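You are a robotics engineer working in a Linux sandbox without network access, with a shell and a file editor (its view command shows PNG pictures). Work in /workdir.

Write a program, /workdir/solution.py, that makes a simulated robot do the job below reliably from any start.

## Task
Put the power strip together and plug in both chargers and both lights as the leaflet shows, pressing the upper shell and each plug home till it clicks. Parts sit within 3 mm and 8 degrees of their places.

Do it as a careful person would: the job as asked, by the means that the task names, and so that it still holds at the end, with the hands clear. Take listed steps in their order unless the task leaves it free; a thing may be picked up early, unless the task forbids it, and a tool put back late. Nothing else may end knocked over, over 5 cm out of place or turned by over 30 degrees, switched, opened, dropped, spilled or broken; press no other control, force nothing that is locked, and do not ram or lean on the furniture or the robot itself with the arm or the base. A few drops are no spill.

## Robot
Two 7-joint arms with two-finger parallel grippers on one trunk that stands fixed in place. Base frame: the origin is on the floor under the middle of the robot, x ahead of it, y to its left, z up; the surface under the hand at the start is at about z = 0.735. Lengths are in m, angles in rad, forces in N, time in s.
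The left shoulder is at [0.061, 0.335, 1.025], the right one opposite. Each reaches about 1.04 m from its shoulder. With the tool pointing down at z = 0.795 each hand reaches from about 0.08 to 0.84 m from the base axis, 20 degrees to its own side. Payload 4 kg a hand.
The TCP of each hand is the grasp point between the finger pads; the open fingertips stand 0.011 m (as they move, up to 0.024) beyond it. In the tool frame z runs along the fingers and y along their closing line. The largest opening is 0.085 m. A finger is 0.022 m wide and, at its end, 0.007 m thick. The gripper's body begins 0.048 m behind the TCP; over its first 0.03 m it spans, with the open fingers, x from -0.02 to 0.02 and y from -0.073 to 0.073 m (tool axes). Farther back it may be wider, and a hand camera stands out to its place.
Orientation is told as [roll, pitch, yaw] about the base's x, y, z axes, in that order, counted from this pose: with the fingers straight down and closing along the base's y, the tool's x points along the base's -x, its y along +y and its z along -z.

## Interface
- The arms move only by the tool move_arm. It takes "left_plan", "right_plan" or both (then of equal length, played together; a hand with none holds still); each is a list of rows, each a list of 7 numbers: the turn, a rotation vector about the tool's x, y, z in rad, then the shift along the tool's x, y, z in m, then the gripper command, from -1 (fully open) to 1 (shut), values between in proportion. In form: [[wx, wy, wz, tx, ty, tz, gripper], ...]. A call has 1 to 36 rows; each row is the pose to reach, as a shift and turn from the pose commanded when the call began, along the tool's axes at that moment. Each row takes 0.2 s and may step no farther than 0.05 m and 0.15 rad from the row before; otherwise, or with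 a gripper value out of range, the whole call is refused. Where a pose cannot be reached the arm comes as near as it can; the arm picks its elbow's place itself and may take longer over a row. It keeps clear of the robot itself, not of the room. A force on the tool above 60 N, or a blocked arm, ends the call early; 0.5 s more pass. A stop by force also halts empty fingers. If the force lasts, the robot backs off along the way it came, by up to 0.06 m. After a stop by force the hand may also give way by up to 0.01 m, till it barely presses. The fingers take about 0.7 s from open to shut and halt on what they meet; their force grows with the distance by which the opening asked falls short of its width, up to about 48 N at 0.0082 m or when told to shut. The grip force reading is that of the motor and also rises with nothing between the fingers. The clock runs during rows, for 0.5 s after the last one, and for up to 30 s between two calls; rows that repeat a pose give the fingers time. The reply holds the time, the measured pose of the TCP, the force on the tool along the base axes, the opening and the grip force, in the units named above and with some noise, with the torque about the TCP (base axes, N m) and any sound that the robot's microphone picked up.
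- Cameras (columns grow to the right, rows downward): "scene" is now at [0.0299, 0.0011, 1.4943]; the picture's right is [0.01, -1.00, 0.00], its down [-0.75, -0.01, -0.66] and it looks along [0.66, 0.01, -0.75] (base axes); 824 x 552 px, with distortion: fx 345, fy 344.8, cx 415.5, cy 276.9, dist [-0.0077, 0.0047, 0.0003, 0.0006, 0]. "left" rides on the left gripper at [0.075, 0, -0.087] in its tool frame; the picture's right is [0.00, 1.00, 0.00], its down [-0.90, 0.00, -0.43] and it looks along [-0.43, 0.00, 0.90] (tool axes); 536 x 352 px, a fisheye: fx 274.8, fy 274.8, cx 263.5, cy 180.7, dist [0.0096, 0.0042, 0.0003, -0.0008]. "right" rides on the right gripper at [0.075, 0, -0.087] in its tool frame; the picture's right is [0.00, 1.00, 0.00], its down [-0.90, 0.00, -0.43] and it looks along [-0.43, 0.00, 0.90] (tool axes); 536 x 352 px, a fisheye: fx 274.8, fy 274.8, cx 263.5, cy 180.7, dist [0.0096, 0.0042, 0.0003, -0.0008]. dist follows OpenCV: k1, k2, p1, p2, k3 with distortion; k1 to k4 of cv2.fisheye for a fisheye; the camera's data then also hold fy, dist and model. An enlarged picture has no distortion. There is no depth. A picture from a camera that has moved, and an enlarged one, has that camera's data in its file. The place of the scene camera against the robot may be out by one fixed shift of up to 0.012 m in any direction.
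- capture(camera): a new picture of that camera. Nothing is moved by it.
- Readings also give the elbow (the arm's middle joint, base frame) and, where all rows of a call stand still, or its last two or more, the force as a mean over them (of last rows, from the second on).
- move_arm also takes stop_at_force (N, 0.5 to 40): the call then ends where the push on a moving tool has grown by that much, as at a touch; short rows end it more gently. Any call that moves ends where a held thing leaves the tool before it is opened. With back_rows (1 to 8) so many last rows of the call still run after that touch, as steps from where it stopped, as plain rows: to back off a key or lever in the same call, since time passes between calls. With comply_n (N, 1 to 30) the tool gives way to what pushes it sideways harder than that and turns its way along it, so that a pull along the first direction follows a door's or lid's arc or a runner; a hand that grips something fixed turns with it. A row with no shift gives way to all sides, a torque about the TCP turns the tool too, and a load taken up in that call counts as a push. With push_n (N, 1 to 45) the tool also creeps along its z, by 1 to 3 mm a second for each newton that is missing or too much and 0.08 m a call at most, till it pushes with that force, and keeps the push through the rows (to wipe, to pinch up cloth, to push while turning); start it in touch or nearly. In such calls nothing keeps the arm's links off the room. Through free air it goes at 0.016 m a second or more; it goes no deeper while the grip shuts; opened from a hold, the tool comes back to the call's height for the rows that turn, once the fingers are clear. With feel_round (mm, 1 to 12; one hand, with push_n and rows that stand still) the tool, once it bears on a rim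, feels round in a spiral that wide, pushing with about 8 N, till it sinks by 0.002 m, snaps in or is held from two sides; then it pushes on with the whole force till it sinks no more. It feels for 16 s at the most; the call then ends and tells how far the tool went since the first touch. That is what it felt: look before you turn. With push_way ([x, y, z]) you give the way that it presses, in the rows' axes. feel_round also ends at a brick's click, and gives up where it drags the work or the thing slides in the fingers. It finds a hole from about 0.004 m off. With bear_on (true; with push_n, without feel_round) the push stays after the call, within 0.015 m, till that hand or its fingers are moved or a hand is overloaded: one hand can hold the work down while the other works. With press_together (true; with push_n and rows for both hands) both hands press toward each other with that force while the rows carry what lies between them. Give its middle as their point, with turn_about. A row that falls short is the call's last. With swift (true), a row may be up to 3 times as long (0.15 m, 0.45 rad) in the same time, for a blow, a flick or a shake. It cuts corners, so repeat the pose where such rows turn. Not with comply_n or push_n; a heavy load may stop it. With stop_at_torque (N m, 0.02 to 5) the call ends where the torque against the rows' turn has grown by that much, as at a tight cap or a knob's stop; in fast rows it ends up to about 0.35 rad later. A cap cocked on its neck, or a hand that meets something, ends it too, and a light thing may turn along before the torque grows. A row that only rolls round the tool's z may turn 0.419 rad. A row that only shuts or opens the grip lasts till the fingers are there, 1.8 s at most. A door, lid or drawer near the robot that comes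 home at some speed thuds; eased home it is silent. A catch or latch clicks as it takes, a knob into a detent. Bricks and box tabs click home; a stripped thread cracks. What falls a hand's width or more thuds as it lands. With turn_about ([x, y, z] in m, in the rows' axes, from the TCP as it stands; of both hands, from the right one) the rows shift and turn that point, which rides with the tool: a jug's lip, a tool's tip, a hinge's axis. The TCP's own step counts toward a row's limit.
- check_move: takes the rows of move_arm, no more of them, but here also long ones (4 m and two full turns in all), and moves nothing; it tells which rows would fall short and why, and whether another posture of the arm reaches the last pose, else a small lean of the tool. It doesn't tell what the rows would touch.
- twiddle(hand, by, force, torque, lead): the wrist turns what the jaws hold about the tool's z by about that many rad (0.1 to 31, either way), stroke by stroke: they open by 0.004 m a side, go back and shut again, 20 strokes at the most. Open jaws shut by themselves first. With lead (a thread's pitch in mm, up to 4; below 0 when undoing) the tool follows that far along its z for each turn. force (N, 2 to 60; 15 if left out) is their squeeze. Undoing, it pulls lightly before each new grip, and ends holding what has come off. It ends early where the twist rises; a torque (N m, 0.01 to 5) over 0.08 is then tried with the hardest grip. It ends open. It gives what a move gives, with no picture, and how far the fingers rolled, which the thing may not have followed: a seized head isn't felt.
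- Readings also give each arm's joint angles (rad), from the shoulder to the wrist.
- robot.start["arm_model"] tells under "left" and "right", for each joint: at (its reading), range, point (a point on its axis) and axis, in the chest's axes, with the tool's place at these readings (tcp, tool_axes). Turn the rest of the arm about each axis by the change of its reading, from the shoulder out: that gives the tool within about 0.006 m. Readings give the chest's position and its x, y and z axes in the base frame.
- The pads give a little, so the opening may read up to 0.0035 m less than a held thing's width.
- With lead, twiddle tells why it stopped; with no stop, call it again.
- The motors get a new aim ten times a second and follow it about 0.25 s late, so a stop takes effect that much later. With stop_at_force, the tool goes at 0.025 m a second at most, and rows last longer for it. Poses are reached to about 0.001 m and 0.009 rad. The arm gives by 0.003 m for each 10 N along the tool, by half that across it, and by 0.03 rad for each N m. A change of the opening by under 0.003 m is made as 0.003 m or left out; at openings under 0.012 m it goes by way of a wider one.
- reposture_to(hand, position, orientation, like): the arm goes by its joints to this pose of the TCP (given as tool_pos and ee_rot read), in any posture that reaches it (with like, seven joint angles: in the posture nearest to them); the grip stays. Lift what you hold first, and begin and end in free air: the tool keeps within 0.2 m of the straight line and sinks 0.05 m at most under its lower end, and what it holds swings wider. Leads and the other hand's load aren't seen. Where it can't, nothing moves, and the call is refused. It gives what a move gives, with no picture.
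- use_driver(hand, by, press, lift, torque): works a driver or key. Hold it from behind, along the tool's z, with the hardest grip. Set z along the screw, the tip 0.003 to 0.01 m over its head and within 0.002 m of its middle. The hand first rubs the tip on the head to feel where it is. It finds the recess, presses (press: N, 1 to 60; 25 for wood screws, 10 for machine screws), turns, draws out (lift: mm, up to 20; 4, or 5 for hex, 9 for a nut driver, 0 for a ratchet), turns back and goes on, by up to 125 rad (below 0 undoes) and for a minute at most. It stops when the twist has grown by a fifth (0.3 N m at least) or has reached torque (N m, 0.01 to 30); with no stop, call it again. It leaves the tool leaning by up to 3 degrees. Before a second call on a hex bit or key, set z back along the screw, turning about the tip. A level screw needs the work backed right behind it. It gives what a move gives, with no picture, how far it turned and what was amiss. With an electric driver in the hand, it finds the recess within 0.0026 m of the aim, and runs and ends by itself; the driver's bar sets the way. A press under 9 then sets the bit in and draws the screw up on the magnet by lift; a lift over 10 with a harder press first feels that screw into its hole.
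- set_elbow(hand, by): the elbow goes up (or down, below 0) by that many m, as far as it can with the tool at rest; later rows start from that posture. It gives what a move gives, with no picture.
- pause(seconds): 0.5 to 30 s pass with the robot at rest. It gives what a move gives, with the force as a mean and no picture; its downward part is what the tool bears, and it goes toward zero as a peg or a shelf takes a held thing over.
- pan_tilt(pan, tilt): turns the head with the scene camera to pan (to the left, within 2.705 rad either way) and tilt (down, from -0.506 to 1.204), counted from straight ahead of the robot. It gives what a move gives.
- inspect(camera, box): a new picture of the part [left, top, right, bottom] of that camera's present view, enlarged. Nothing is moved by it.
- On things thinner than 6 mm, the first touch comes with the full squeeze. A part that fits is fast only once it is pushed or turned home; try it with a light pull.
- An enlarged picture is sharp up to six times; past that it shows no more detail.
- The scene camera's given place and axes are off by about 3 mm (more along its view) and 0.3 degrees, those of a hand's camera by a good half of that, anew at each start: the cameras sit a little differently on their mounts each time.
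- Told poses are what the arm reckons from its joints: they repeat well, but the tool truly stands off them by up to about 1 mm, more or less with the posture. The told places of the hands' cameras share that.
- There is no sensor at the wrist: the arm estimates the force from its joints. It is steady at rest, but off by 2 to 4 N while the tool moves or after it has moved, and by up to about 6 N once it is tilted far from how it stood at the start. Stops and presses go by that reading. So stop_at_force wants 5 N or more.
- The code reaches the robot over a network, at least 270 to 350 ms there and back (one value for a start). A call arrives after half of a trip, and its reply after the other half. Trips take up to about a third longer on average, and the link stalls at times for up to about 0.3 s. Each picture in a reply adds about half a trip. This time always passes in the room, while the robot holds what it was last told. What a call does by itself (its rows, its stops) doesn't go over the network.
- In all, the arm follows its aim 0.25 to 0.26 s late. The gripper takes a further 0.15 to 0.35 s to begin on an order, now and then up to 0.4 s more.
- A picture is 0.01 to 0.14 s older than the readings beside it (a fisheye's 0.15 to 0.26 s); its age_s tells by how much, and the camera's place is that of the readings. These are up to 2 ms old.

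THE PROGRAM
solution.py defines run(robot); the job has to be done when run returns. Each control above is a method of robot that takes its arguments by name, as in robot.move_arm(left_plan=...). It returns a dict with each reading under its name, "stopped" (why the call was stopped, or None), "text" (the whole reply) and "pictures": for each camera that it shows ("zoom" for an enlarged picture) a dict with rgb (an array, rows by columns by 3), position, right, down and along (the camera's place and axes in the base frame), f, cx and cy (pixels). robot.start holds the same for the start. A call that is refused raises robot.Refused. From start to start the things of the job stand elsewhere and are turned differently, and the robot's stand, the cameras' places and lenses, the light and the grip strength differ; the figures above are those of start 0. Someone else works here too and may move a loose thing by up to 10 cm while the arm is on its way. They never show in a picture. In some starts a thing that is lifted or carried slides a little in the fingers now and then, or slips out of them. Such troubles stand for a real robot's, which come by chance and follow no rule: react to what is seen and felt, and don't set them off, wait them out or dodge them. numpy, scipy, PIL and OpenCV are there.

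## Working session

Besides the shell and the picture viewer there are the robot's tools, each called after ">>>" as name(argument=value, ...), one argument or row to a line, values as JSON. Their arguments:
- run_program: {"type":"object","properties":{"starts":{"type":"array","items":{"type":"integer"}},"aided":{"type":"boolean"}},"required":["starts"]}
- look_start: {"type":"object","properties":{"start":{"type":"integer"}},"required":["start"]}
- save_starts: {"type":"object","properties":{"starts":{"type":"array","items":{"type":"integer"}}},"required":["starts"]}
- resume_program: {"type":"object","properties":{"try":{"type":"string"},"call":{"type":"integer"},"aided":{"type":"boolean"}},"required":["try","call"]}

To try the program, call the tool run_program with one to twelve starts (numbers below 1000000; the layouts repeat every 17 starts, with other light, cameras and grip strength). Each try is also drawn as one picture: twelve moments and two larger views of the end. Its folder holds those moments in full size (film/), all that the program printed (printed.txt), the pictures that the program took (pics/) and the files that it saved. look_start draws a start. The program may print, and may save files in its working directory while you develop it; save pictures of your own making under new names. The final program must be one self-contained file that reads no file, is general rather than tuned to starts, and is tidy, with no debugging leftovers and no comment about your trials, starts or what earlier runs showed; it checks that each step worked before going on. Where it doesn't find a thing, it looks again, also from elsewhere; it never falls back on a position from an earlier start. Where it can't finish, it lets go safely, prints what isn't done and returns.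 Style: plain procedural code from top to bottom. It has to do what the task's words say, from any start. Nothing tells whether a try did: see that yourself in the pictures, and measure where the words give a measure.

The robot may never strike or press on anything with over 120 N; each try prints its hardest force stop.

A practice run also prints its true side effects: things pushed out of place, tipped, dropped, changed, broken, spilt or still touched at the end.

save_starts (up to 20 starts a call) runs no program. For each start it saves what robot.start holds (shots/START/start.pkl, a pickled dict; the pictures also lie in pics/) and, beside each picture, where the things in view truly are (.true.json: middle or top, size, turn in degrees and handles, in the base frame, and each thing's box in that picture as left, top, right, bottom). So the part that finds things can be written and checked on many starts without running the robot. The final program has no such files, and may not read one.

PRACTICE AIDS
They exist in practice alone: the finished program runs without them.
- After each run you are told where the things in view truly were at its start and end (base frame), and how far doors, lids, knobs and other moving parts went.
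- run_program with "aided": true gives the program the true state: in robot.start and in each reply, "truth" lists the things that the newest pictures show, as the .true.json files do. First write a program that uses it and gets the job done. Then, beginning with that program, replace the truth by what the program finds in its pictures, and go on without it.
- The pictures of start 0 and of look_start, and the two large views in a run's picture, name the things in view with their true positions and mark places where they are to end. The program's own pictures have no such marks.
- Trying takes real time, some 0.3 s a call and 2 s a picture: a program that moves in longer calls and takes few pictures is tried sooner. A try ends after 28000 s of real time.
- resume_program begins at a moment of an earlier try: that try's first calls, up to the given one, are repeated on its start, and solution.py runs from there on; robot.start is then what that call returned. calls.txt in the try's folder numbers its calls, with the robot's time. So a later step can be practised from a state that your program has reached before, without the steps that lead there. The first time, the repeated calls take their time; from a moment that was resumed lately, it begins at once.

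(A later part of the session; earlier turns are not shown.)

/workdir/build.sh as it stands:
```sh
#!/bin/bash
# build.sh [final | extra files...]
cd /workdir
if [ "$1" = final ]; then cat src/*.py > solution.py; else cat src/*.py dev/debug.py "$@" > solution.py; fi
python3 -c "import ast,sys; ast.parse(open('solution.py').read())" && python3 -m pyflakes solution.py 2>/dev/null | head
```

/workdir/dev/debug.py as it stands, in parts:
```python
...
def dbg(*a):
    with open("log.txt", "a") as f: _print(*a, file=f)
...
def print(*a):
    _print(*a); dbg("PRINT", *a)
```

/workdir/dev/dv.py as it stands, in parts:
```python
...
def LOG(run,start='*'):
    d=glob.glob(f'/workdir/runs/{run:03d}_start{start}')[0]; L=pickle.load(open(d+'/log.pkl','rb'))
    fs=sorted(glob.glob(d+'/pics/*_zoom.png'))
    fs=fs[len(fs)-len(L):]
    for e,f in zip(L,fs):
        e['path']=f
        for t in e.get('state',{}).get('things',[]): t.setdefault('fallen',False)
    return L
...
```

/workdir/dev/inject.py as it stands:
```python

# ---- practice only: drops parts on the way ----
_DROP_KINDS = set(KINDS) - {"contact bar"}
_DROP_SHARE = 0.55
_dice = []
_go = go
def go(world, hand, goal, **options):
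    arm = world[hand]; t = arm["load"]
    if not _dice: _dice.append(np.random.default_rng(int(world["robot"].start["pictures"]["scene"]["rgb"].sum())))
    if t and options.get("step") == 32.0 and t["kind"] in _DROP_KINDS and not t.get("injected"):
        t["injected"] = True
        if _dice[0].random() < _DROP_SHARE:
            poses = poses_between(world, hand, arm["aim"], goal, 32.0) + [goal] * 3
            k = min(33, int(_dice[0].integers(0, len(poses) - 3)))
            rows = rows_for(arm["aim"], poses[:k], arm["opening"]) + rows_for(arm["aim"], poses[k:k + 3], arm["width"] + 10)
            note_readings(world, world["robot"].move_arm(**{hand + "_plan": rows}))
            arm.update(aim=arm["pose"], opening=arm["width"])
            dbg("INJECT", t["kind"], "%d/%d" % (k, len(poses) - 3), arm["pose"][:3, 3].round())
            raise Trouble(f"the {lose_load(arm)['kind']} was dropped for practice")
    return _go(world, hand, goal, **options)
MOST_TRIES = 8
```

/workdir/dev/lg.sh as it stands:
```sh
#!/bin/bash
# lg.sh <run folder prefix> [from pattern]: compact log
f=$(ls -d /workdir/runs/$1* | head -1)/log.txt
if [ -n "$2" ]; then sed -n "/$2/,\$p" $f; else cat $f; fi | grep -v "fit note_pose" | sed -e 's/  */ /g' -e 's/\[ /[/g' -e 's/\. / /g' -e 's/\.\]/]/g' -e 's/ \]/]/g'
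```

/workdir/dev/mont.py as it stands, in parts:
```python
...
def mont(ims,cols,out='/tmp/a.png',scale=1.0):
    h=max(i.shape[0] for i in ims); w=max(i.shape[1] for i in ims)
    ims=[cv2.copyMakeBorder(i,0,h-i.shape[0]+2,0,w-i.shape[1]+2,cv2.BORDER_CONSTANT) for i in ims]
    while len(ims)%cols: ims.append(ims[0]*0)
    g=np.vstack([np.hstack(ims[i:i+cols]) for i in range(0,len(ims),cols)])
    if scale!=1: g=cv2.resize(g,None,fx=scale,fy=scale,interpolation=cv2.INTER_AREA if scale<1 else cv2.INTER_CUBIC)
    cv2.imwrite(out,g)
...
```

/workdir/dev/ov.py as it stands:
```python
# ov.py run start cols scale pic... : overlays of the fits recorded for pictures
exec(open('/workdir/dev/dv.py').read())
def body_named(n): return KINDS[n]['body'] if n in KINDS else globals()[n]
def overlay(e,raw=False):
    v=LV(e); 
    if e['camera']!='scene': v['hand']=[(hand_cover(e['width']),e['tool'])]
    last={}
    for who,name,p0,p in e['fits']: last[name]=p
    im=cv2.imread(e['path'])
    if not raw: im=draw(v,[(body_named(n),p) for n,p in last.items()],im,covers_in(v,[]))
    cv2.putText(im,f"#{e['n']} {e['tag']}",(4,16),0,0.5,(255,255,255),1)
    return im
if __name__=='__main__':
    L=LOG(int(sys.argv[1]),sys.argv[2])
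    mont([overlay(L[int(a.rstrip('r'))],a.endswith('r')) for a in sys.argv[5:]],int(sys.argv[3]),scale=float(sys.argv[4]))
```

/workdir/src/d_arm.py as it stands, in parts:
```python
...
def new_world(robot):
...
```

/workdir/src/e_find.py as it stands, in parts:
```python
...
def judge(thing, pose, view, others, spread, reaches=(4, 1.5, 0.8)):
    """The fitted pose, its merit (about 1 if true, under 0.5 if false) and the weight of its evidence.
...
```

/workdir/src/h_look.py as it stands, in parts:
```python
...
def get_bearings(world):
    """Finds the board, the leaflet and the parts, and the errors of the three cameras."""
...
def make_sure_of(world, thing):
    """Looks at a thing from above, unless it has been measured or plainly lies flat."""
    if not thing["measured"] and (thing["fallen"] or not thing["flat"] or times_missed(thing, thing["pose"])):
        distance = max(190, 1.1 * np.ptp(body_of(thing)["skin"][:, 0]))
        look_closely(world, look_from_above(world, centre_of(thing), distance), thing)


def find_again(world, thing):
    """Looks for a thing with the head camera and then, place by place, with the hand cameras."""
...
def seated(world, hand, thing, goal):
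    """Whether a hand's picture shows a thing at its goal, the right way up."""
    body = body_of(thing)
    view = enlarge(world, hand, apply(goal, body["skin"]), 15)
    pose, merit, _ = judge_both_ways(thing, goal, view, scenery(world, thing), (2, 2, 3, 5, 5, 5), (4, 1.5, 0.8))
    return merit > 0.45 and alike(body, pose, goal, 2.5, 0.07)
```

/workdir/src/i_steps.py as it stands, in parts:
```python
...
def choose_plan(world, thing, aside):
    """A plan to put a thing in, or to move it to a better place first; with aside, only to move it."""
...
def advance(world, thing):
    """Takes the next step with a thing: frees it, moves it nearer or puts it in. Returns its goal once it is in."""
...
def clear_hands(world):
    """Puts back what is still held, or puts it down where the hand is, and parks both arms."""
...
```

```bash
cd /workdir && dev/lg.sh 014_start8 "== contact bar" | head -60 | cut -c1-170; dev/lg.sh 017_start18 | grep -B14 -A8 "slipped" | cut -c1-170
```

```text
== contact bar (call 18)
 #19 t52 r [380.6 -479.5 1001.9] e [0.6 0.5 1.9] [-3 1 -1] F [1 0 -2] w85.1 0N 
 PLAN contact bar l worth -4.1 w3/17 tip [0 0 12] pick yaw 90 lean 35H r722 place yaw 90 lean 35H r572 0.8s
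 #21 t56 l [773.8 69.9 822.2] e [-0.1 -0.3 0.6] [4 2 0] F [0 0 0] w17.3 0N 
 #22 pic 9 left f 496 look_closely
 fit judge contact bar d [1.1 -0 -0.6] deg [-0.4 0.3 -0] sc 0.75 sup 171
 fit judge contact bar d [0 0.1 -0] deg [-0.3 0 -0] sc 0.75 sup 171
 LOOK contact bar True [775 55.7 750.8] tilt 0 /0 err [0 0.7 -0.2] flat 0.1s
 #23 t58 l [775.5 69.4 808.9] e [0.5 -0.5 1] [2 2 0] F [-1 1 1] w17.3 0N 
 #24 t60 l [774.7 69.8 776.3] e [-0.3 -0.1 -0.1] [4 2 0] F [1 1 2] w17.3 0N 8.0 
 #25 t62 l [774.8 70 776.4] e [-0.2 0.1 -0] [-4 2 0] F [0 1 2] w2.9 39N 
PRINT Trouble: the contact bar slipped out of the fingers
 #27 t67 l [379.4 479.5 1000.9] e [-0.6 -0.5 0.9] [4 -1 1] F [0 0 0] w0.0 34N 
== contact bar (call 27)
 #28 pic 10 scene f 1333 scene_views
 #29 pic 11 scene f 1283 scene_views
 SURVEY contact bar [774.3 55.5 751] tilt 0 /0 err [-0.7 1.5 -0] flat
 SURVEYED 1.1s
 PLAN contact bar l worth -4.2 w3/17 tip [0 0 12] pick yaw 90 lean 35H r723 place yaw 90 lean 35H r572 0.3s
 #31 t74 l [774 69.6 820.9] e [-0.3 -0.1 -0.7] [0 0 -2] F [-1 0 1] w16.7 0N 
 #32 pic 12 left f 496 look_closely
 fit judge contact bar d [0.9 -0.4 -0.3] deg [0.1 0.1 0] sc 0.68 sup 152
 fit judge contact bar d [-0 -0.1 0] deg [0.3 0 0] sc 0.66 sup 145
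 LOOK contact bar True [775.2 55.1 750.9] tilt 0 /0 err [0.2 1.1 -0.1] flat 0.1s
 #33 t76 l [774.9 69.2 808.4] e [-0.3 -0.1 0.4] [-1 -2 0] F [0 0 0] w16.7 0N 
 #34 t78 l [774.6 70 775.6] e [-0.6 0.7 -0.9] [0 0 -1] F [0 0 0] w16.7 0N 8.0 
 #35 t79 l [774.8 69.9 776.3] e [-0.4 0.6 -0.2] [0 0 -2] F [0 0 0] w2.9 40N 
 #36 t81 l [774.5 69.5 820.1] e [-0.7 0.2 -0.8] [2 0 -1] F [0 0 -1] w2.9 39N 
 #37 t83 l [618.4 43.9 821.3] e [0 0.5 0.4] [0 2 -1] F [0 0 -1] w2.9 40N 
 #38 pic 13 left f 441 look_at_load
 fit look_at_load contact bar d [-0.1 -0.3 -0.5] deg [0 -0.2 0.1] sc 0.49 sup 83
 fit look_at_load contact bar d [-2.7 -0.3 -5.1] deg [0 0 0.1] sc 0.52 sup 92
 LOAD [618.7 29 795.4] tilt 0 /0 err [-0.3 1 -0.6] None
 #39 pic 14 left f 314 arm_error
 fit arm_error JIG d [1.1 0.2 0.2] deg [-0 -0 -0.1] sc 0.56 sup 310
 #40 t85 l [619.7 43.6 821.1] e [0.4 -0.3 0.1] [4 4 3] F [0 0 -1] w2.9 39N 
 #41 t87 l [619 43.3 794.7] e [-0.3 -0.6 -0.3] [4 5 2] F [0 0 0] w2.9 39N 8.0 
 #42 t89 l [619.7 43.5 785.9] e [0.4 -0.4 0.4] [4 4 3] F [0 0 1] w2.9 39N 8.0 
 #43 t90 l [619.5 43.9 785.5] e [0.2 -0 -0] [-1 -1 1] F [0 -1 1] w14.0 0N 
 #44 t92 l [619.3 43.9 830.4] e [0 -0 -0.1] [-1 -3 2] F [0 0 0] w14.0 0N 
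 #45 pic 15 left f 547 seated
 fit seated contact bar d [-0.1 -0.4 -0.2] deg [-0.2 -0 0.2] sc 0.77 sup 172
 SEATED True
== contact bar (call 45)
 PLAN contact bar l worth -0.8 w3/17 tip [0 0 7] pick yaw 90 lean 5H r705 place yaw 90 lean 5H r612 0.5s
 #47 t96 l [714.4 57.9 820.5] e [0.1 -0.3 0.1] [-2 3 0] F [1 -1 0] w16.7 0N 
 #48 pic 16 left f 497 look_closely
 fit judge contact bar d [0.6 -0.8 -0.2] deg [0.2 0.2 0.1] sc 0.71 sup 144
 fit judge contact bar d [-0 -0 -0.2] deg [0.2 0 0] sc 0.71 sup 144
 LOOK contact bar True [714.9 55.2 751] tilt 0 /0 err [-0.1 0.2 -0] flat 0.1s
 #49 t98 l [714.9 57.3 806.1] e [-0 -0.1 -0.8] [0 0 -1] F [1 0 0] w16.7 0N 
 #50 t100 l [715 57 775.3] e [0.1 -0.4 -0.1] [0 -2 -1] F [0 0 1] w16.7 0N 8.0 
 #51 t101 l [714.8 57.1 775.3] e [-0.1 -0.3 -0.1] [-2 -2 -1] F [0 0 1] w2.9 39N 
 #52 t103 l [714.7 57.5 819.8] e [-0.2 0.1 -0.1] [0 0 -1] F [0 0 0] w2.9 40N 
 #53 t105 l [599.6 30.3 820.3] e [0.2 -0.2 0.4] [2 0 -1] F [1 0 1] w2.9 40N 
 #54 pic 17 left f 399 look_at_load
 fit look_at_load contact bar d [-0.2 0.1 -0.3] deg [-0 -0.4 0.1] sc 0.54 sup 94
 fit look_at_load contact bar d [-0.5 0.1 -3.3] deg [-0 -3.2 0.1] sc 0.56 sup 102
 LOAD [599.5 28.3 795.7] tilt 0 /1 err [-0.5 0.3 0.7] None
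 #55 pic 18 left f 269 arm_error
 #101 pic 29 scene f 1330 scene_views
 #102 pic 30 scene f 1212 scene_views
 SURVEYED 0.5s
== socket insert (call 102)
 PLAN socket insert l worth 0.7 w40/54 tip [0 0 11] pick yaw 92 lean 0 r710 place yaw 90 lean 0 r580 2.8s
 #104 t195 l [762.1 379.2 823.6] e [0.2 0.4 0.4] [0 0 1] F [-2 0 0] w54.5 0N 
 #105 pic 31 left f 955 look_closely
 fit judge socket insert d [-1.9 1.6 0.6] deg [-0.3 0.1 0.2] sc 0.46 sup 148
 fit judge socket insert d [2.6 -0.4 0.9] deg [-0.5 -0.6 -0.2] sc 0.26 sup 50
 LOOK socket insert True [760 380.5 759.7] tilt 0 /0 err [0 0.5 0.7] flat 0.4s
 #106 t197 l [759.8 380.6 810.2] e [-0.2 0.1 0.2] [-2 0 -2] F [-1 0 0] w54.5 0N 
 #107 t199 l [759.6 380.5 778.7] e [-0.4 -0 0.2] [-2 0 -2] F [0 0 0] w54.5 0N 8.0 
 #108 t200 l [759.7 380.6 779] e [-0.3 0.1 0.5] [0 0 -2] F [0 0 0] w40.0 34N 
 #109 t202 l [760.1 381 826.1] e [0.1 0.5 1.2] [-2 0 -2] F [-1 1 2] w40.0 34N 
PRINT Trouble: the socket insert slipped out of the fingers
 #111 t207 l [379.8 480 1000.1] e [-0.2 0 0.1] [2 -3 1] F [-2 1 1] w31.2 0N 
== socket insert (call 111)
 #112 pic 32 scene f 1330 scene_views
 #113 pic 33 scene f 1212 scene_views
 SURVEY socket insert [679.7 268.2 759.4] tilt 0 /0 err [1.7 0.2 0.4] flat
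 SURVEYED 1.2s
 PLAN socket insert l worth 1.3 w40/54 tip [0 0 11] pick yaw 91 lean 0 r630 place yaw 90 lean 0 r580 1.9s
 #115 t215 l [679.6 267.8 823] e [-0.1 -0.4 -0.2] [-2 2 -4] F [-1 1 0] w54.5 0N 
```

```bash
cd /workdir
cat > dev/x_bardrop.py <<'EOF'
_DROP_KINDS = {"contact bar"}
_DROP_SHARE = 1.0
def run(robot):
    world = new_world(robot)
    get_bearings(world)
    for thing in world["things"][:2]:
        try:
            advance(world, thing)
        except Trouble as t:
            print(t)
        try:
            clear_hands(world)
            find_again(world, thing)
            make_sure_of(world, thing)
            dbg("PLAN", choose_plan(world, thing, False) is not None)
        except Trouble as t:
            print(t)
    clear_hands(world)
EOF
./build.sh dev/inject.py dev/x_bardrop.py; python3 - <<'EOF'
exec(open('/workdir/dev/ov.py').read().split("if __name__")[0])
L=LOG(18,'36'); ims=[overlay(e,True) for e in L if e['fits'] and e['fits'][0][1]=='contact bar' and e['tag']!='arm_error'][:6]
mont(ims,3,scale=1.2)
EOF
```

```text
(no output)
```

View /tmp/a.png

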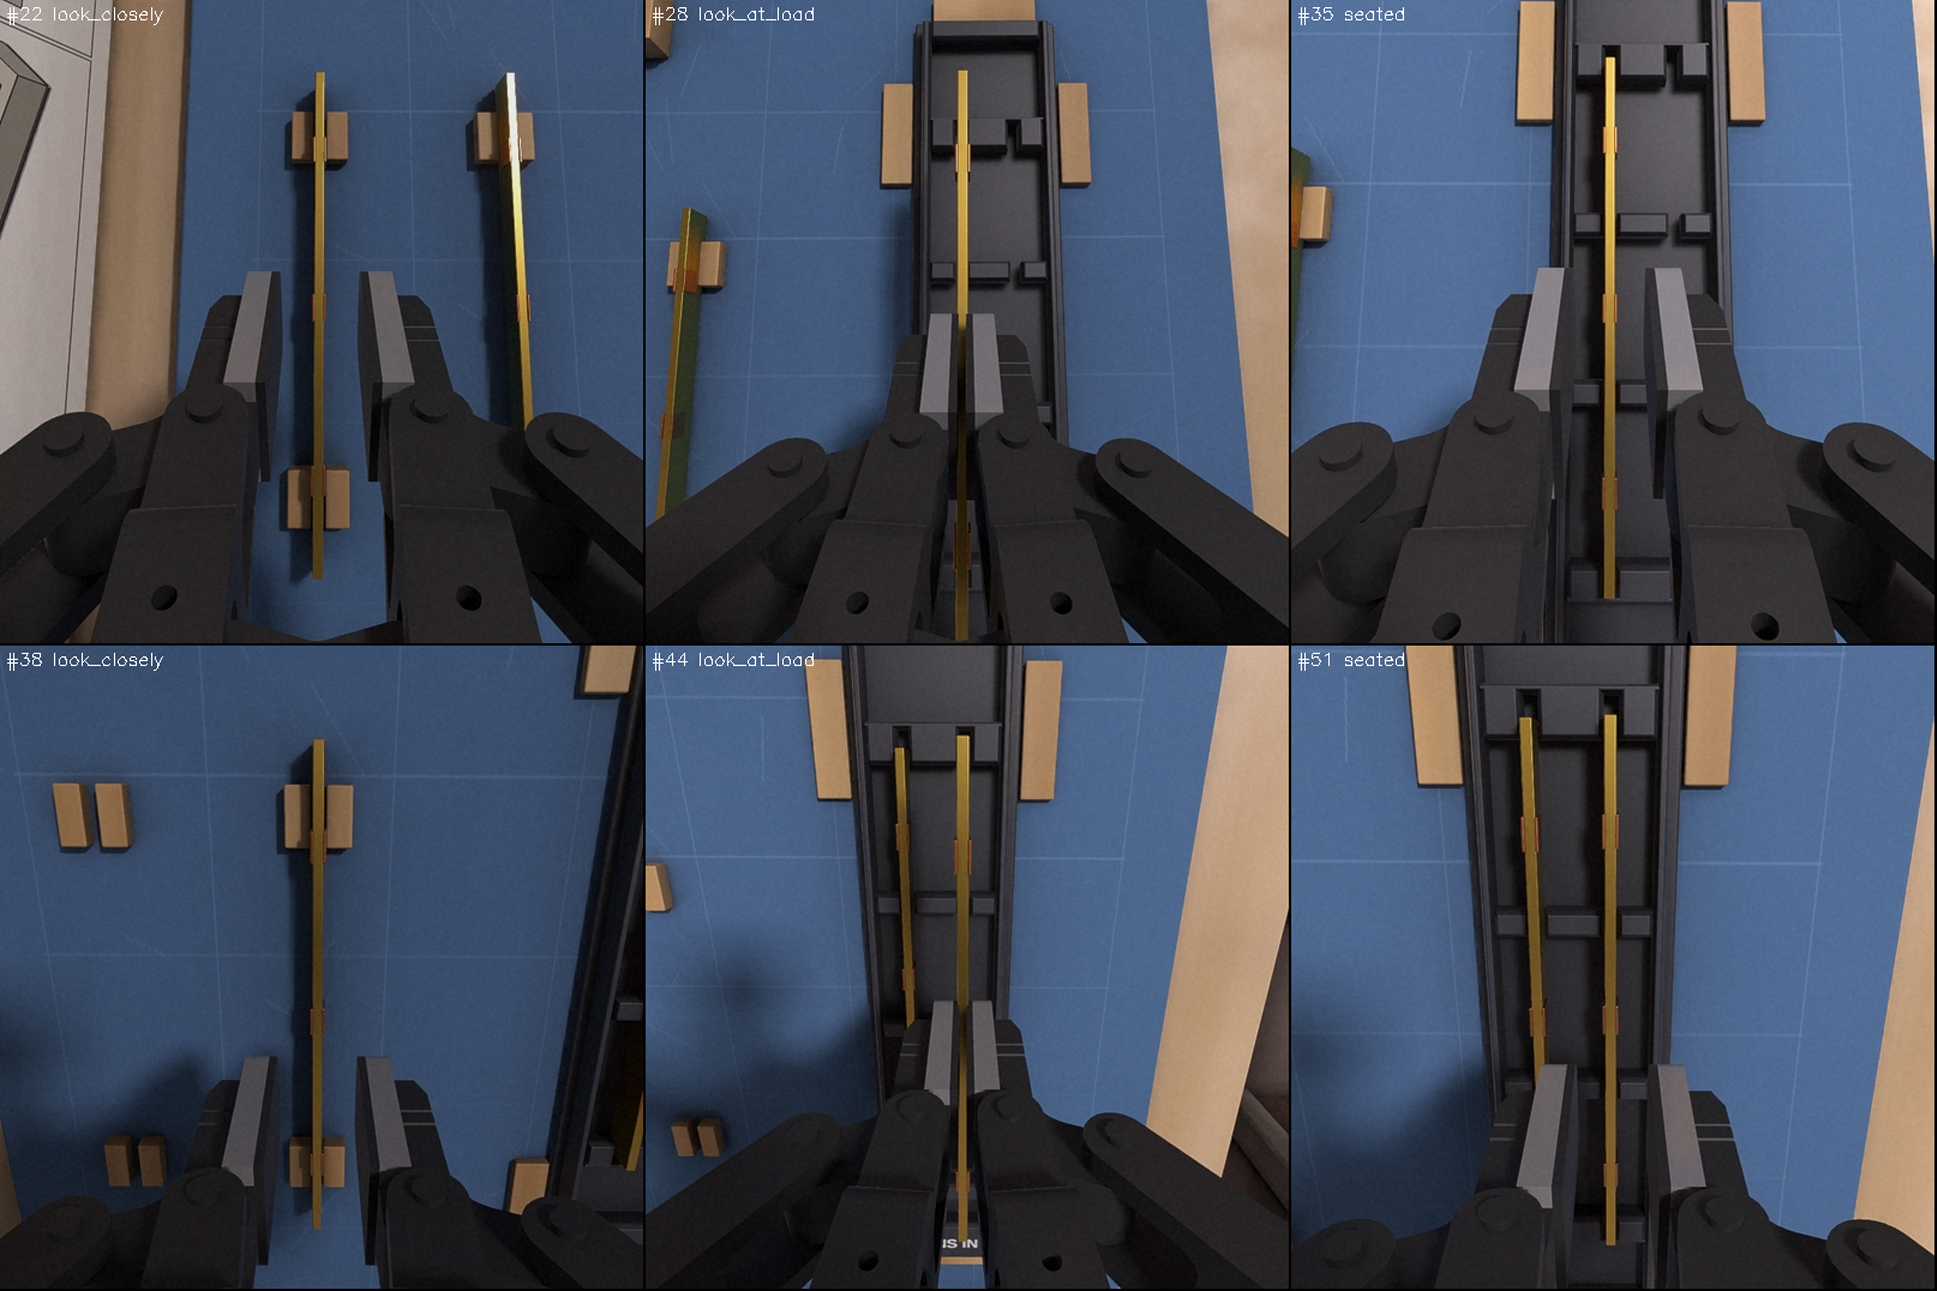

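>>> run_program(
  starts=[40,41,42,43,44,45],
  aided=true,
)

```text
start 40: the program ran to its end; ended at 144 s after 48 calls; force stops 0; side effects: none; picture: runs/019_start40/film.png
truly, at the start (base frame, m): brass contact bar middle [0.715, 0.005, 0.751], turned -90.0 degrees; brass contact bar middle [0.775, 0.005, 0.751], turned -90.0 degrees; overload breaker middle [0.58, 0.245, 0.76], turned -84.0 degrees; rocker module middle [0.59, 0.18, 0.761], turned -95.0 degrees; charging module middle [0.67, 0.235, 0.759], turned -86.0 degrees; socket insert middle [0.76, 0.23, 0.759], turned -87.0 degrees; socket insert middle [0.75, 0.15, 0.759], turned -96.0 degrees; socket insert middle [0.863, -0.413, 0.75], turned 130.0 degrees; upper shell middle [0.67, 0.315, 0.759], turned 0.0 degrees; green travel charger middle [0.688, -0.299, 0.756], turned -49.0 degrees; pink travel charger middle [0.845, -0.277, 0.75], turned 1.0 degrees; orange night light middle [0.654, -0.359, 0.759], turned 103.0 degrees; purple stick lamp middle [0.75, -0.145, 0.777], turned -90.0 degrees; lower shell middle [0.61, -0.01, 0.75], turned -90.0 degrees; blue work board middle [0.67, -0.01, 0.748], turned -90.0 degrees
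truly, at the end (base frame, m): brass contact bar middle [0.628, -0.013, 0.757], turned -86.0 degrees; brass contact bar middle [0.652, -0.016, 0.751], turned -88.0 degrees; overload breaker middle [0.58, 0.245, 0.76], turned -84.0 degrees; rocker module middle [0.59, 0.18, 0.761], turned -95.0 degrees; charging module middle [0.67, 0.235, 0.759], turned -86.0 degrees; socket insert middle [0.76, 0.23, 0.759], turned -87.0 degrees; socket insert middle [0.75, 0.15, 0.759], turned -96.0 degrees; socket insert middle [0.863, -0.413, 0.75], turned 130.0 degrees; upper shell middle [0.67, 0.315, 0.759], turned 0.0 degrees; green travel charger middle [0.688, -0.299, 0.756], turned 31.0 degrees; pink travel charger middle [0.845, -0.277, 0.75], turned 1.0 degrees; orange night light middle [0.654, -0.359, 0.759], turned 103.0 degrees; purple stick lamp middle [0.75, -0.145, 0.777], turned -90.0 degrees
the contact bar was dropped for practice
the contact bar was dropped for practice

start 41: the program ran to its end; ended at 144 s after 47 calls; force stops 0; side effects: none; picture: runs/019_start41/film.png
truly, at the start (base frame, m): brass contact bar middle [0.715, 0.055, 0.751], turned -90.0 degrees; brass contact bar middle [0.775, 0.055, 0.751], turned -90.0 degrees; overload breaker middle [0.58, 0.295, 0.76], turned -84.0 degrees; rocker module middle [0.59, 0.23, 0.761], turned -95.0 degrees; charging module middle [0.67, 0.285, 0.759], turned -86.0 degrees; socket insert middle [0.76, 0.28, 0.759], turned -87.0 degrees; socket insert middle [0.75, 0.2, 0.759], turned -96.0 degrees; socket insert middle [0.8, -0.343, 0.754], turned -179.0 degrees; upper shell middle [0.67, 0.365, 0.759], turned 0.0 degrees; green travel charger middle [0.623,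 -0.268, 0.756], turned 75.0 degrees; pink travel charger middle [0.686, -0.235, 0.756], turned -98.0 degrees; orange night light middle [0.714, -0.326, 0.759], turned 91.0 degrees; purple stick lamp middle [0.75, -0.095, 0.777], turned -90.0 degrees; lower shell middle [0.61, 0.04, 0.75], turned -90.0 degrees
truly, at the end (base frame, m): brass contact bar middle [0.657, 0.042, 0.745], turned -90.0 degrees; brass contact bar middle [0.673, 0.036, 0.745], turned -90.0 degrees; overload breaker middle [0.58, 0.295, 0.76], turned -84.0 degrees; rocker module middle [0.59, 0.23, 0.761], turned -95.0 degrees; charging module middle [0.67, 0.285, 0.759], turned -86.0 degrees; socket insert middle [0.76, 0.28, 0.759], turned -87.0 degrees; socket insert middle [0.75, 0.2, 0.759], turned -96.0 degrees; socket insert middle [0.8, -0.343, 0.754], turned -179.0 degrees; upper shell middle [0.67, 0.365, 0.759], turned 0.0 degrees; green travel charger middle [0.623, -0.268, 0.756], turned 87.0 degrees; pink travel charger middle [0.686, -0.235, 0.756], turned -110.0 degrees; orange night light middle [0.714, -0.326, 0.759], turned 91.0 degrees; purple stick lamp middle [0.75, -0.095, 0.777], turned -90.0 degrees
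the contact bar was dropped for practice
the contact bar was dropped for practice
the contact bar isn't where it was

start 42: the program ran to its end; ended at 207 s after 84 calls; force stops 0; side effects: none; picture: runs/019_start42/film.png
truly, at the start (base frame, m): brass contact bar middle [0.715, 0.055, 0.751], turned -90.0 degrees; brass contact bar middle [0.775, 0.055, 0.751], turned -90.0 degrees; overload breaker middle [0.58, 0.295, 0.76], turned -84.0 degrees; rocker module middle [0.59, 0.23, 0.761], turned -95.0 degrees; charging module middle [0.67, 0.285, 0.759], turned -86.0 degrees; socket insert middle [0.76, 0.28, 0.759], turned -87.0 degrees; socket insert middle [0.75, 0.2, 0.759], turned -96.0 degrees; socket insert middle [0.61, -0.175, 0.759], turned -82.0 degrees; upper shell middle [0.67, 0.365, 0.759], turned 0.0 degrees; green travel charger middle [0.596, -0.257, 0.756], turned 6.0 degrees; pink travel charger middle [0.742, -0.318, 0.756], turned -94.0 degrees; orange night light middle [0.646, -0.236, 0.759], turned -120.0 degrees; purple stick lamp middle [0.75, -0.095, 0.777], turned -90.0 degrees; lower shell middle [0.61, 0.04, 0.75], turned -90.0 degrees; blue work board middle [0.67, 0.04, 0.748], turned -90.0 degrees
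truly, at the end (base frame, m): brass contact bar middle [0.598, 0.032, 0.757], turned -91.0 degrees; brass contact bar middle [0.615, 0.029, 0.757], turned -90.0 degrees; overload breaker middle [0.58, 0.295, 0.76], turned -84.0 degrees; rocker module middle [0.59, 0.23, 0.761], turned -95.0 degrees; charging module middle [0.67, 0.285, 0.759], turned -86.0 degrees; socket insert middle [0.76, 0.28, 0.759], turned -87.0 degrees; socket insert middle [0.75, 0.2, 0.759], turned -96.0 degrees; socket insert middle [0.61, -0.175, 0.759], turned -82.0 degrees; upper shell middle [0.67, 0.365, 0.759], turned 0.0 degrees; green travel charger middle [0.596, -0.257, 0.756], turned 12.0 degrees; pink travel charger middle [0.742, -0.318, 0.756], turned -95.0 degrees; orange night light middle [0.646, -0.236, 0.759], turned -120.0 degrees; purple stick lamp middle [0.75, -0.095, 0.777], turned -90.0 degrees
the contact bar was dropped for practice
the contact bar is nowhere to be seen
the contact bar was dropped for practice
the contact bar is nowhere to be seen

start 43: the program ran to its end; ended at 145 s after 45 calls; force stops 0; side effects: none; picture: runs/019_start43/film.png
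truly, at the start (base frame, m): brass contact bar middle [0.715, 0.055, 0.751], turned -90.0 degrees; brass contact bar middle [0.775, 0.055, 0.751], turned -90.0 degrees; overload breaker middle [0.58, 0.295, 0.76], turned -84.0 degrees; rocker module middle [0.59, 0.23, 0.761], turned -95.0 degrees; charging module middle [0.67, 0.285, 0.759], turned -86.0 degrees; socket insert middle [0.76, 0.28, 0.759], turned -87.0 degrees; socket insert middle [0.75, 0.2, 0.759], turned -96.0 degrees; socket insert middle [0.61, -0.175, 0.759], turned -82.0 degrees; upper shell middle [0.67, 0.365, 0.759], turned 0.0 degrees; green travel charger middle [0.654, -0.279, 0.756], turned 32.0 degrees; pink travel charger middle [0.793, -0.368, 0.747], turned -106.0 degrees; orange night light middle [0.81, -0.274, 0.759], turned 50.0 degrees; purple stick lamp middle [0.75, -0.095, 0.777], turned -90.0 degrees; lower shell middle [0.61, 0.04, 0.75], turned -90.0 degrees; blue work board middle [0.67, 0.04, 0.748], turned -90.0 degrees
truly, at the end (base frame, m): brass contact bar middle [0.715, 0.055, 0.751], turned -90.0 degrees; brass contact bar middle [0.726, 0.046, 0.751], turned -90.0 degrees; overload breaker middle [0.58, 0.295, 0.76], turned -84.0 degrees; rocker module middle [0.59, 0.23, 0.761], turned -95.0 degrees; charging module middle [0.67, 0.285, 0.759], turned -86.0 degrees; socket insert middle [0.76, 0.28, 0.759], turned -87.0 degrees; socket insert middle [0.75, 0.2, 0.759], turned -96.0 degrees; socket insert middle [0.61, -0.175, 0.759], turned -82.0 degrees; upper shell middle [0.67, 0.365, 0.759], turned 0.0 degrees; green travel charger middle [0.654, -0.279, 0.756], turned 35.0 degrees; pink travel charger middle [0.793, -0.368, 0.747], turned -106.0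 degrees; orange night light middle [0.81, -0.274, 0.759], turned 50.0 degrees; purple stick lamp middle [0.75, -0.095, 0.777], turned -90.0 degrees
the contact bar was dropped for practice
the contact bar isn't where it was
the fingers met something on the way to the contact bar

start 44: the program ran to its end; ended at 156 s after 46 calls; force stops 0; side effects: none; picture: runs/019_start44/film.png
truly, at the start (base frame, m): brass contact bar middle [0.715, 0.105, 0.751], turned -90.0 degrees; brass contact bar middle [0.775, 0.105, 0.751], turned -90.0 degrees; overload breaker middle [0.58, 0.345, 0.76], turned -84.0 degrees; rocker module middle [0.59, 0.28, 0.761], turned -95.0 degrees; charging module middle [0.67, 0.335, 0.759], turned -86.0 degrees; socket insert middle [0.76, 0.33, 0.759], turned -87.0 degrees; socket insert middle [0.75, 0.25, 0.759], turned -96.0 degrees; socket insert middle [0.646, -0.279, 0.759], turned -123.0 degrees; upper shell middle [0.67, 0.415, 0.759], turned 0.0 degrees; green travel charger middle [0.792, -0.252, 0.756], turned -100.0 degrees; pink travel charger middle [0.616, -0.209, 0.756], turned -99.0 degrees; orange night light middle [0.736, -0.27, 0.759], turned -69.0 degrees; purple stick lamp middle [0.75, -0.045, 0.777], turned -90.0 degrees; lower shell middle [0.61, 0.09, 0.75], turned -90.0 degrees; blue work board middle [0.67, 0.09, 0.748], turned -90.0 degrees
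truly, at the end (base frame, m): brass contact bar middle [0.675, 0.092, 0.745], turned -90.0 degrees; brass contact bar middle [0.656, 0.086, 0.745], turned -90.0 degrees; overload breaker middle [0.58, 0.345, 0.76], turned -84.0 degrees; rocker module middle [0.59, 0.28, 0.761], turned -95.0 degrees; charging module middle [0.67, 0.335, 0.759], turned -86.0 degrees; socket insert middle [0.76, 0.33, 0.759], turned -87.0 degrees; socket insert middle [0.75, 0.25, 0.759], turned -96.0 degrees; socket insert middle [0.646, -0.279, 0.759], turned -123.0 degrees; upper shell middle [0.67, 0.415, 0.759], turned 0.0 degrees; green travel charger middle [0.792, -0.252, 0.756], turned -104.0 degrees; pink travel charger middle [0.616, -0.209, 0.756], turned -110.0 degrees; orange night light middle [0.736, -0.27, 0.759], turned -69.0 degrees; purple stick lamp middle [0.75, -0.045, 0.777], turned -90.0 degrees
the contact bar was dropped for practice
the contact bar isn't where it was
the contact bar was dropped for practice

start 45: the program ran to its end; ended at 143 s after 47 calls; force stops 0; side effects: none; picture: runs/019_start45/film.png
truly, at the start (base frame, m): brass contact bar middle [0.715, 0.055, 0.751], turned -90.0 degrees; brass contact bar middle [0.775, 0.055, 0.751], turned -90.0 degrees; overload breaker middle [0.58, 0.295, 0.76], turned -84.0 degrees; rocker module middle [0.59, 0.23, 0.761], turned -95.0 degrees; charging module middle [0.67, 0.285, 0.759], turned -86.0 degrees; socket insert middle [0.76, 0.28, 0.759], turned -87.0 degrees; socket insert middle [0.75, 0.2, 0.759], turned -96.0 degrees; socket insert middle [0.576, -0.252, 0.759], turned 119.0 degrees; upper shell middle [0.67, 0.365, 0.759], turned 0.0 degrees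; green travel charger middle [0.765, -0.359, 0.747], turned -137.0 degrees; pink travel charger middle [0.847, -0.243, 0.747], turned -78.0 degrees; orange night light middle [0.646, -0.308, 0.759], turned -112.0 degrees; purple stick lamp middle [0.75, -0.095, 0.777], turned -90.0 degrees; lower shell middle [0.61, 0.04, 0.75], turned -90.0 degrees; blue work board middle [0.67, 0.04, 0.748], turned -90.0 degrees
truly, at the end (base frame, m): brass contact bar middle [0.645, 0.038, 0.754], turned -72.0 degrees; brass contact bar middle [0.754, 0.051, 0.751], turned -90.0 degrees; overload breaker middle [0.58, 0.295, 0.76], turned -84.0 degrees; rocker module middle [0.59, 0.23, 0.761], turned -95.0 degrees; charging module middle [0.67, 0.285, 0.759], turned -86.0 degrees; socket insert middle [0.76, 0.28, 0.759], turned -87.0 degrees; socket insert middle [0.75, 0.2, 0.759], turned -96.0 degrees; socket insert middle [0.576, -0.252, 0.759], turned 119.0 degrees; upper shell middle [0.67, 0.365, 0.759], turned 0.0 degrees; green travel charger middle [0.765, -0.359, 0.747], turned -137.0 degrees; pink travel charger middle [0.847, -0.243, 0.747], turned -78.0 degrees; orange night light middle [0.646, -0.308, 0.759], turned -112.0 degrees; purple stick lamp middle [0.75, -0.095, 0.777], turned -90.0 degrees
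the contact bar was dropped for practice
the contact bar was dropped for practice
```

```bash
cd /workdir && for s in 40 41 42 43 44 45; do echo == $s; dev/lg.sh 019_start$s "== contact" | grep "INJECT\|SURVEY \|LOOK\|PRINT\|^PLAN" | cut -c1-130; done; python3 - <<'EOF'
exec(open('/workdir/dev/ov.py').read().split("if __name__")[0])
ims=[]
for s in (40,41,42,43,44,45):
    L=LOG(19,s); c=[e for e in L if e['tag'] in('look_closely',) and e['width']>80]
    if not c: c=[e for e in L if e['tag']=='find_again'][:1]+[e for e in L if e['tag']=='find_again'][8:9]
    ims+=[overlay(e,True) for e in c[:2]]
mont(ims,4,scale=0.9)
EOF
```

```text
== 40
 LOOK contact bar True [776.6 5.1 750.9] tilt 0 /0 err [1.6 0.1 -0.1] flat 0.2s
INJECT contact bar 3/6 [619 -8 820]
PRINT the contact bar was dropped for practice
 SURVEY contact bar [651.9 -15.7 750.9] tilt 0 /0 err [-0.1 0.3 -0.1] flat
 LOOK contact bar True [652.7 -16.4 750.7] tilt 0 /0 err [0.7 -0.4 -0.3] flat 0.2s
PLAN True
 LOOK contact bar True [716.7 5.4 750.8] tilt 0 /0 err [1.7 0.4 -0.2] flat 0.1s
INJECT contact bar 2/4 [599 -17 822]
PRINT the contact bar was dropped for practice
 SURVEY contact bar [615.6 -12.5 772.6] tilt 79 /90 err [-12.4 0.5 15.6] 
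 LOOK contact bar True [628.7 -12.7 757] tilt 90 /90 err [0.7 0.3 0] 4.5s
 LOOK contact bar True [653.1 -15.9 749.7] tilt 2 /0 err [1.1 0.1 -1.3] 0.2s
PLAN False
== 41
 LOOK contact bar True [775 54.6 750.8] tilt 0 /0 err [0 -0.4 -0.2] flat 0.2s
INJECT contact bar 3/5 [619 43 822]
PRINT the contact bar was dropped for practice
 SURVEY contact bar [662 37 752.6] tilt 64 /0 err [-2 1 1.6] 
 LOOK contact bar True [664.3 36.4 750.7] tilt 0 /0 err [0.3 0.4 -0.3] flat 16.2s
PLAN True
 LOOK contact bar True [714.9 55 750.9] tilt 0 /0 err [-0.1 -0 -0.1] flat 0.2s
INJECT contact bar 1/4 [600 33 820]
PRINT the contact bar was dropped for practice
 SURVEY contact bar [626.6 37.8 784.7] tilt 28 /90 err [-30.4 -4.2 39.7] 
 LOOK contact bar False [626.6 37.8 784.7] tilt 28 /90 err [-30.4 -4.2 39.7] 7.0s
PRINT the contact bar isn't where it was
== 42
 LOOK contact bar True [774.9 54.9 750.8] tilt 0 /0 err [-0.1 -0.1 -0.2] flat 0.2s
INJECT contact bar 4/5 [618 42 820]
PRINT the contact bar was dropped for practice
 SURVEY contact bar NONE flat
PRINT the contact bar is nowhere to be seen
 LOOK contact bar True [714.9 55.3 750.9] tilt 0 /0 err [-0.1 0.3 -0.1] flat 0.2s
INJECT contact bar 3/4 [599 31 821]
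PRINT the contact bar was dropped for practice
 SURVEY contact bar NONE flat
 SURVEY contact bar NONE flat
PRINT the contact bar is nowhere to be seen
== 43
 LOOK contact bar True [774.7 54.7 750.8] tilt 0 /0 err [-0.3 -0.3 -0.2] flat 0.2s
INJECT contact bar 1/5 [651 48 821]
PRINT the contact bar was dropped for practice
 SURVEY contact bar [727.4 47 748.5] tilt 66 /0 err [1.4 1 -2.5] 
 LOOK contact bar False [727.4 47 748.5] tilt 66 /0 err [1.4 1 -2.5] 0.2s
PRINT the contact bar isn't where it was
 LOOK contact bar True [714.7 54.9 750.9] tilt 0 /0 err [-0.3 -0.1 -0.1] flat 0.2s
PRINT the fingers met something on the way to the contact bar
 SURVEY contact bar [705.7 43.3 771.5] tilt 69 /0 err [-9.3 -11.7 20.5] 
 LOOK contact bar True [714.2 55.6 750.9] tilt 0 /0 err [-0.8 0.6 -0.1] flat 0.1s
 LOOK contact bar False [705.7 43.3 771.5] tilt 69 /0 err [-9.3 -11.7 20.5] 0.2s
PLAN True
== 44
 LOOK contact bar True [776 106.5 751] tilt 0 /0 err [1 1.5 -0] flat 0.2s
INJECT contact bar 3/5 [620 81 821]
PRINT the contact bar was dropped for practice
 SURVEY contact bar [666.1 87.5 747.6] tilt 63 /0 err [2.1 1.5 -3.4] 
 LOOK contact bar False [666.1 87.5 747.6] tilt 63 /0 err [2.1 1.5 -3.4] 4.9s
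PRINT the contact bar isn't where it was
 LOOK contact bar True [715.9 106.2 750.9] tilt 0 /0 err [0.9 1.2 -0.1] flat 0.1s
INJECT contact bar 1/4 [601 79 821]
PRINT the contact bar was dropped for practice
 SURVEY contact bar [676.7 92.8 744.4] tilt 82 /90 err [1.7 0.8 -0.6] 
 SURVEY contact bar [652.7 87.4 751] tilt 0 /90 err [-3.3 1.4 6] flat
 LOOK contact bar True [657.1 87.5 745] tilt 90 /90 err [1.1 1.5 0] flat 5.4s
 LOOK contact bar True [675.5 93 745] tilt 90 /90 err [0.5 1 0] flat 5.5s
PLAN False
== 45
 LOOK contact bar True [775.2 55.7 751] tilt 0 /0 err [0.2 0.7 -0] flat 0.2s
INJECT contact bar 0/5 [681 55 821]
PRINT the contact bar was dropped for practice
 SURVEY contact bar [753.8 52 751] tilt 0 /0 err [-0.2 1 -0] flat
 LOOK contact bar True [754.3 51.4 750.8] tilt 0 /0 err [0.3 0.4 -0.2] flat 0.2s
PLAN True
 LOOK contact bar True [715.3 55.5 750.9] tilt 0 /0 err [0.3 0.5 -0.1] flat 0.2s
INJECT contact bar 2/4 [600 31 821]
PRINT the contact bar was dropped for practice
 SURVEY contact bar [630.3 36.8 772.2] tilt 64 /74 err [-14.7 -1.2 18.2] 
 LOOK contact bar True [645.8 39 753.8] tilt 62 /74 err [0.8 1 -0.2] 11.2s
PLAN False
```

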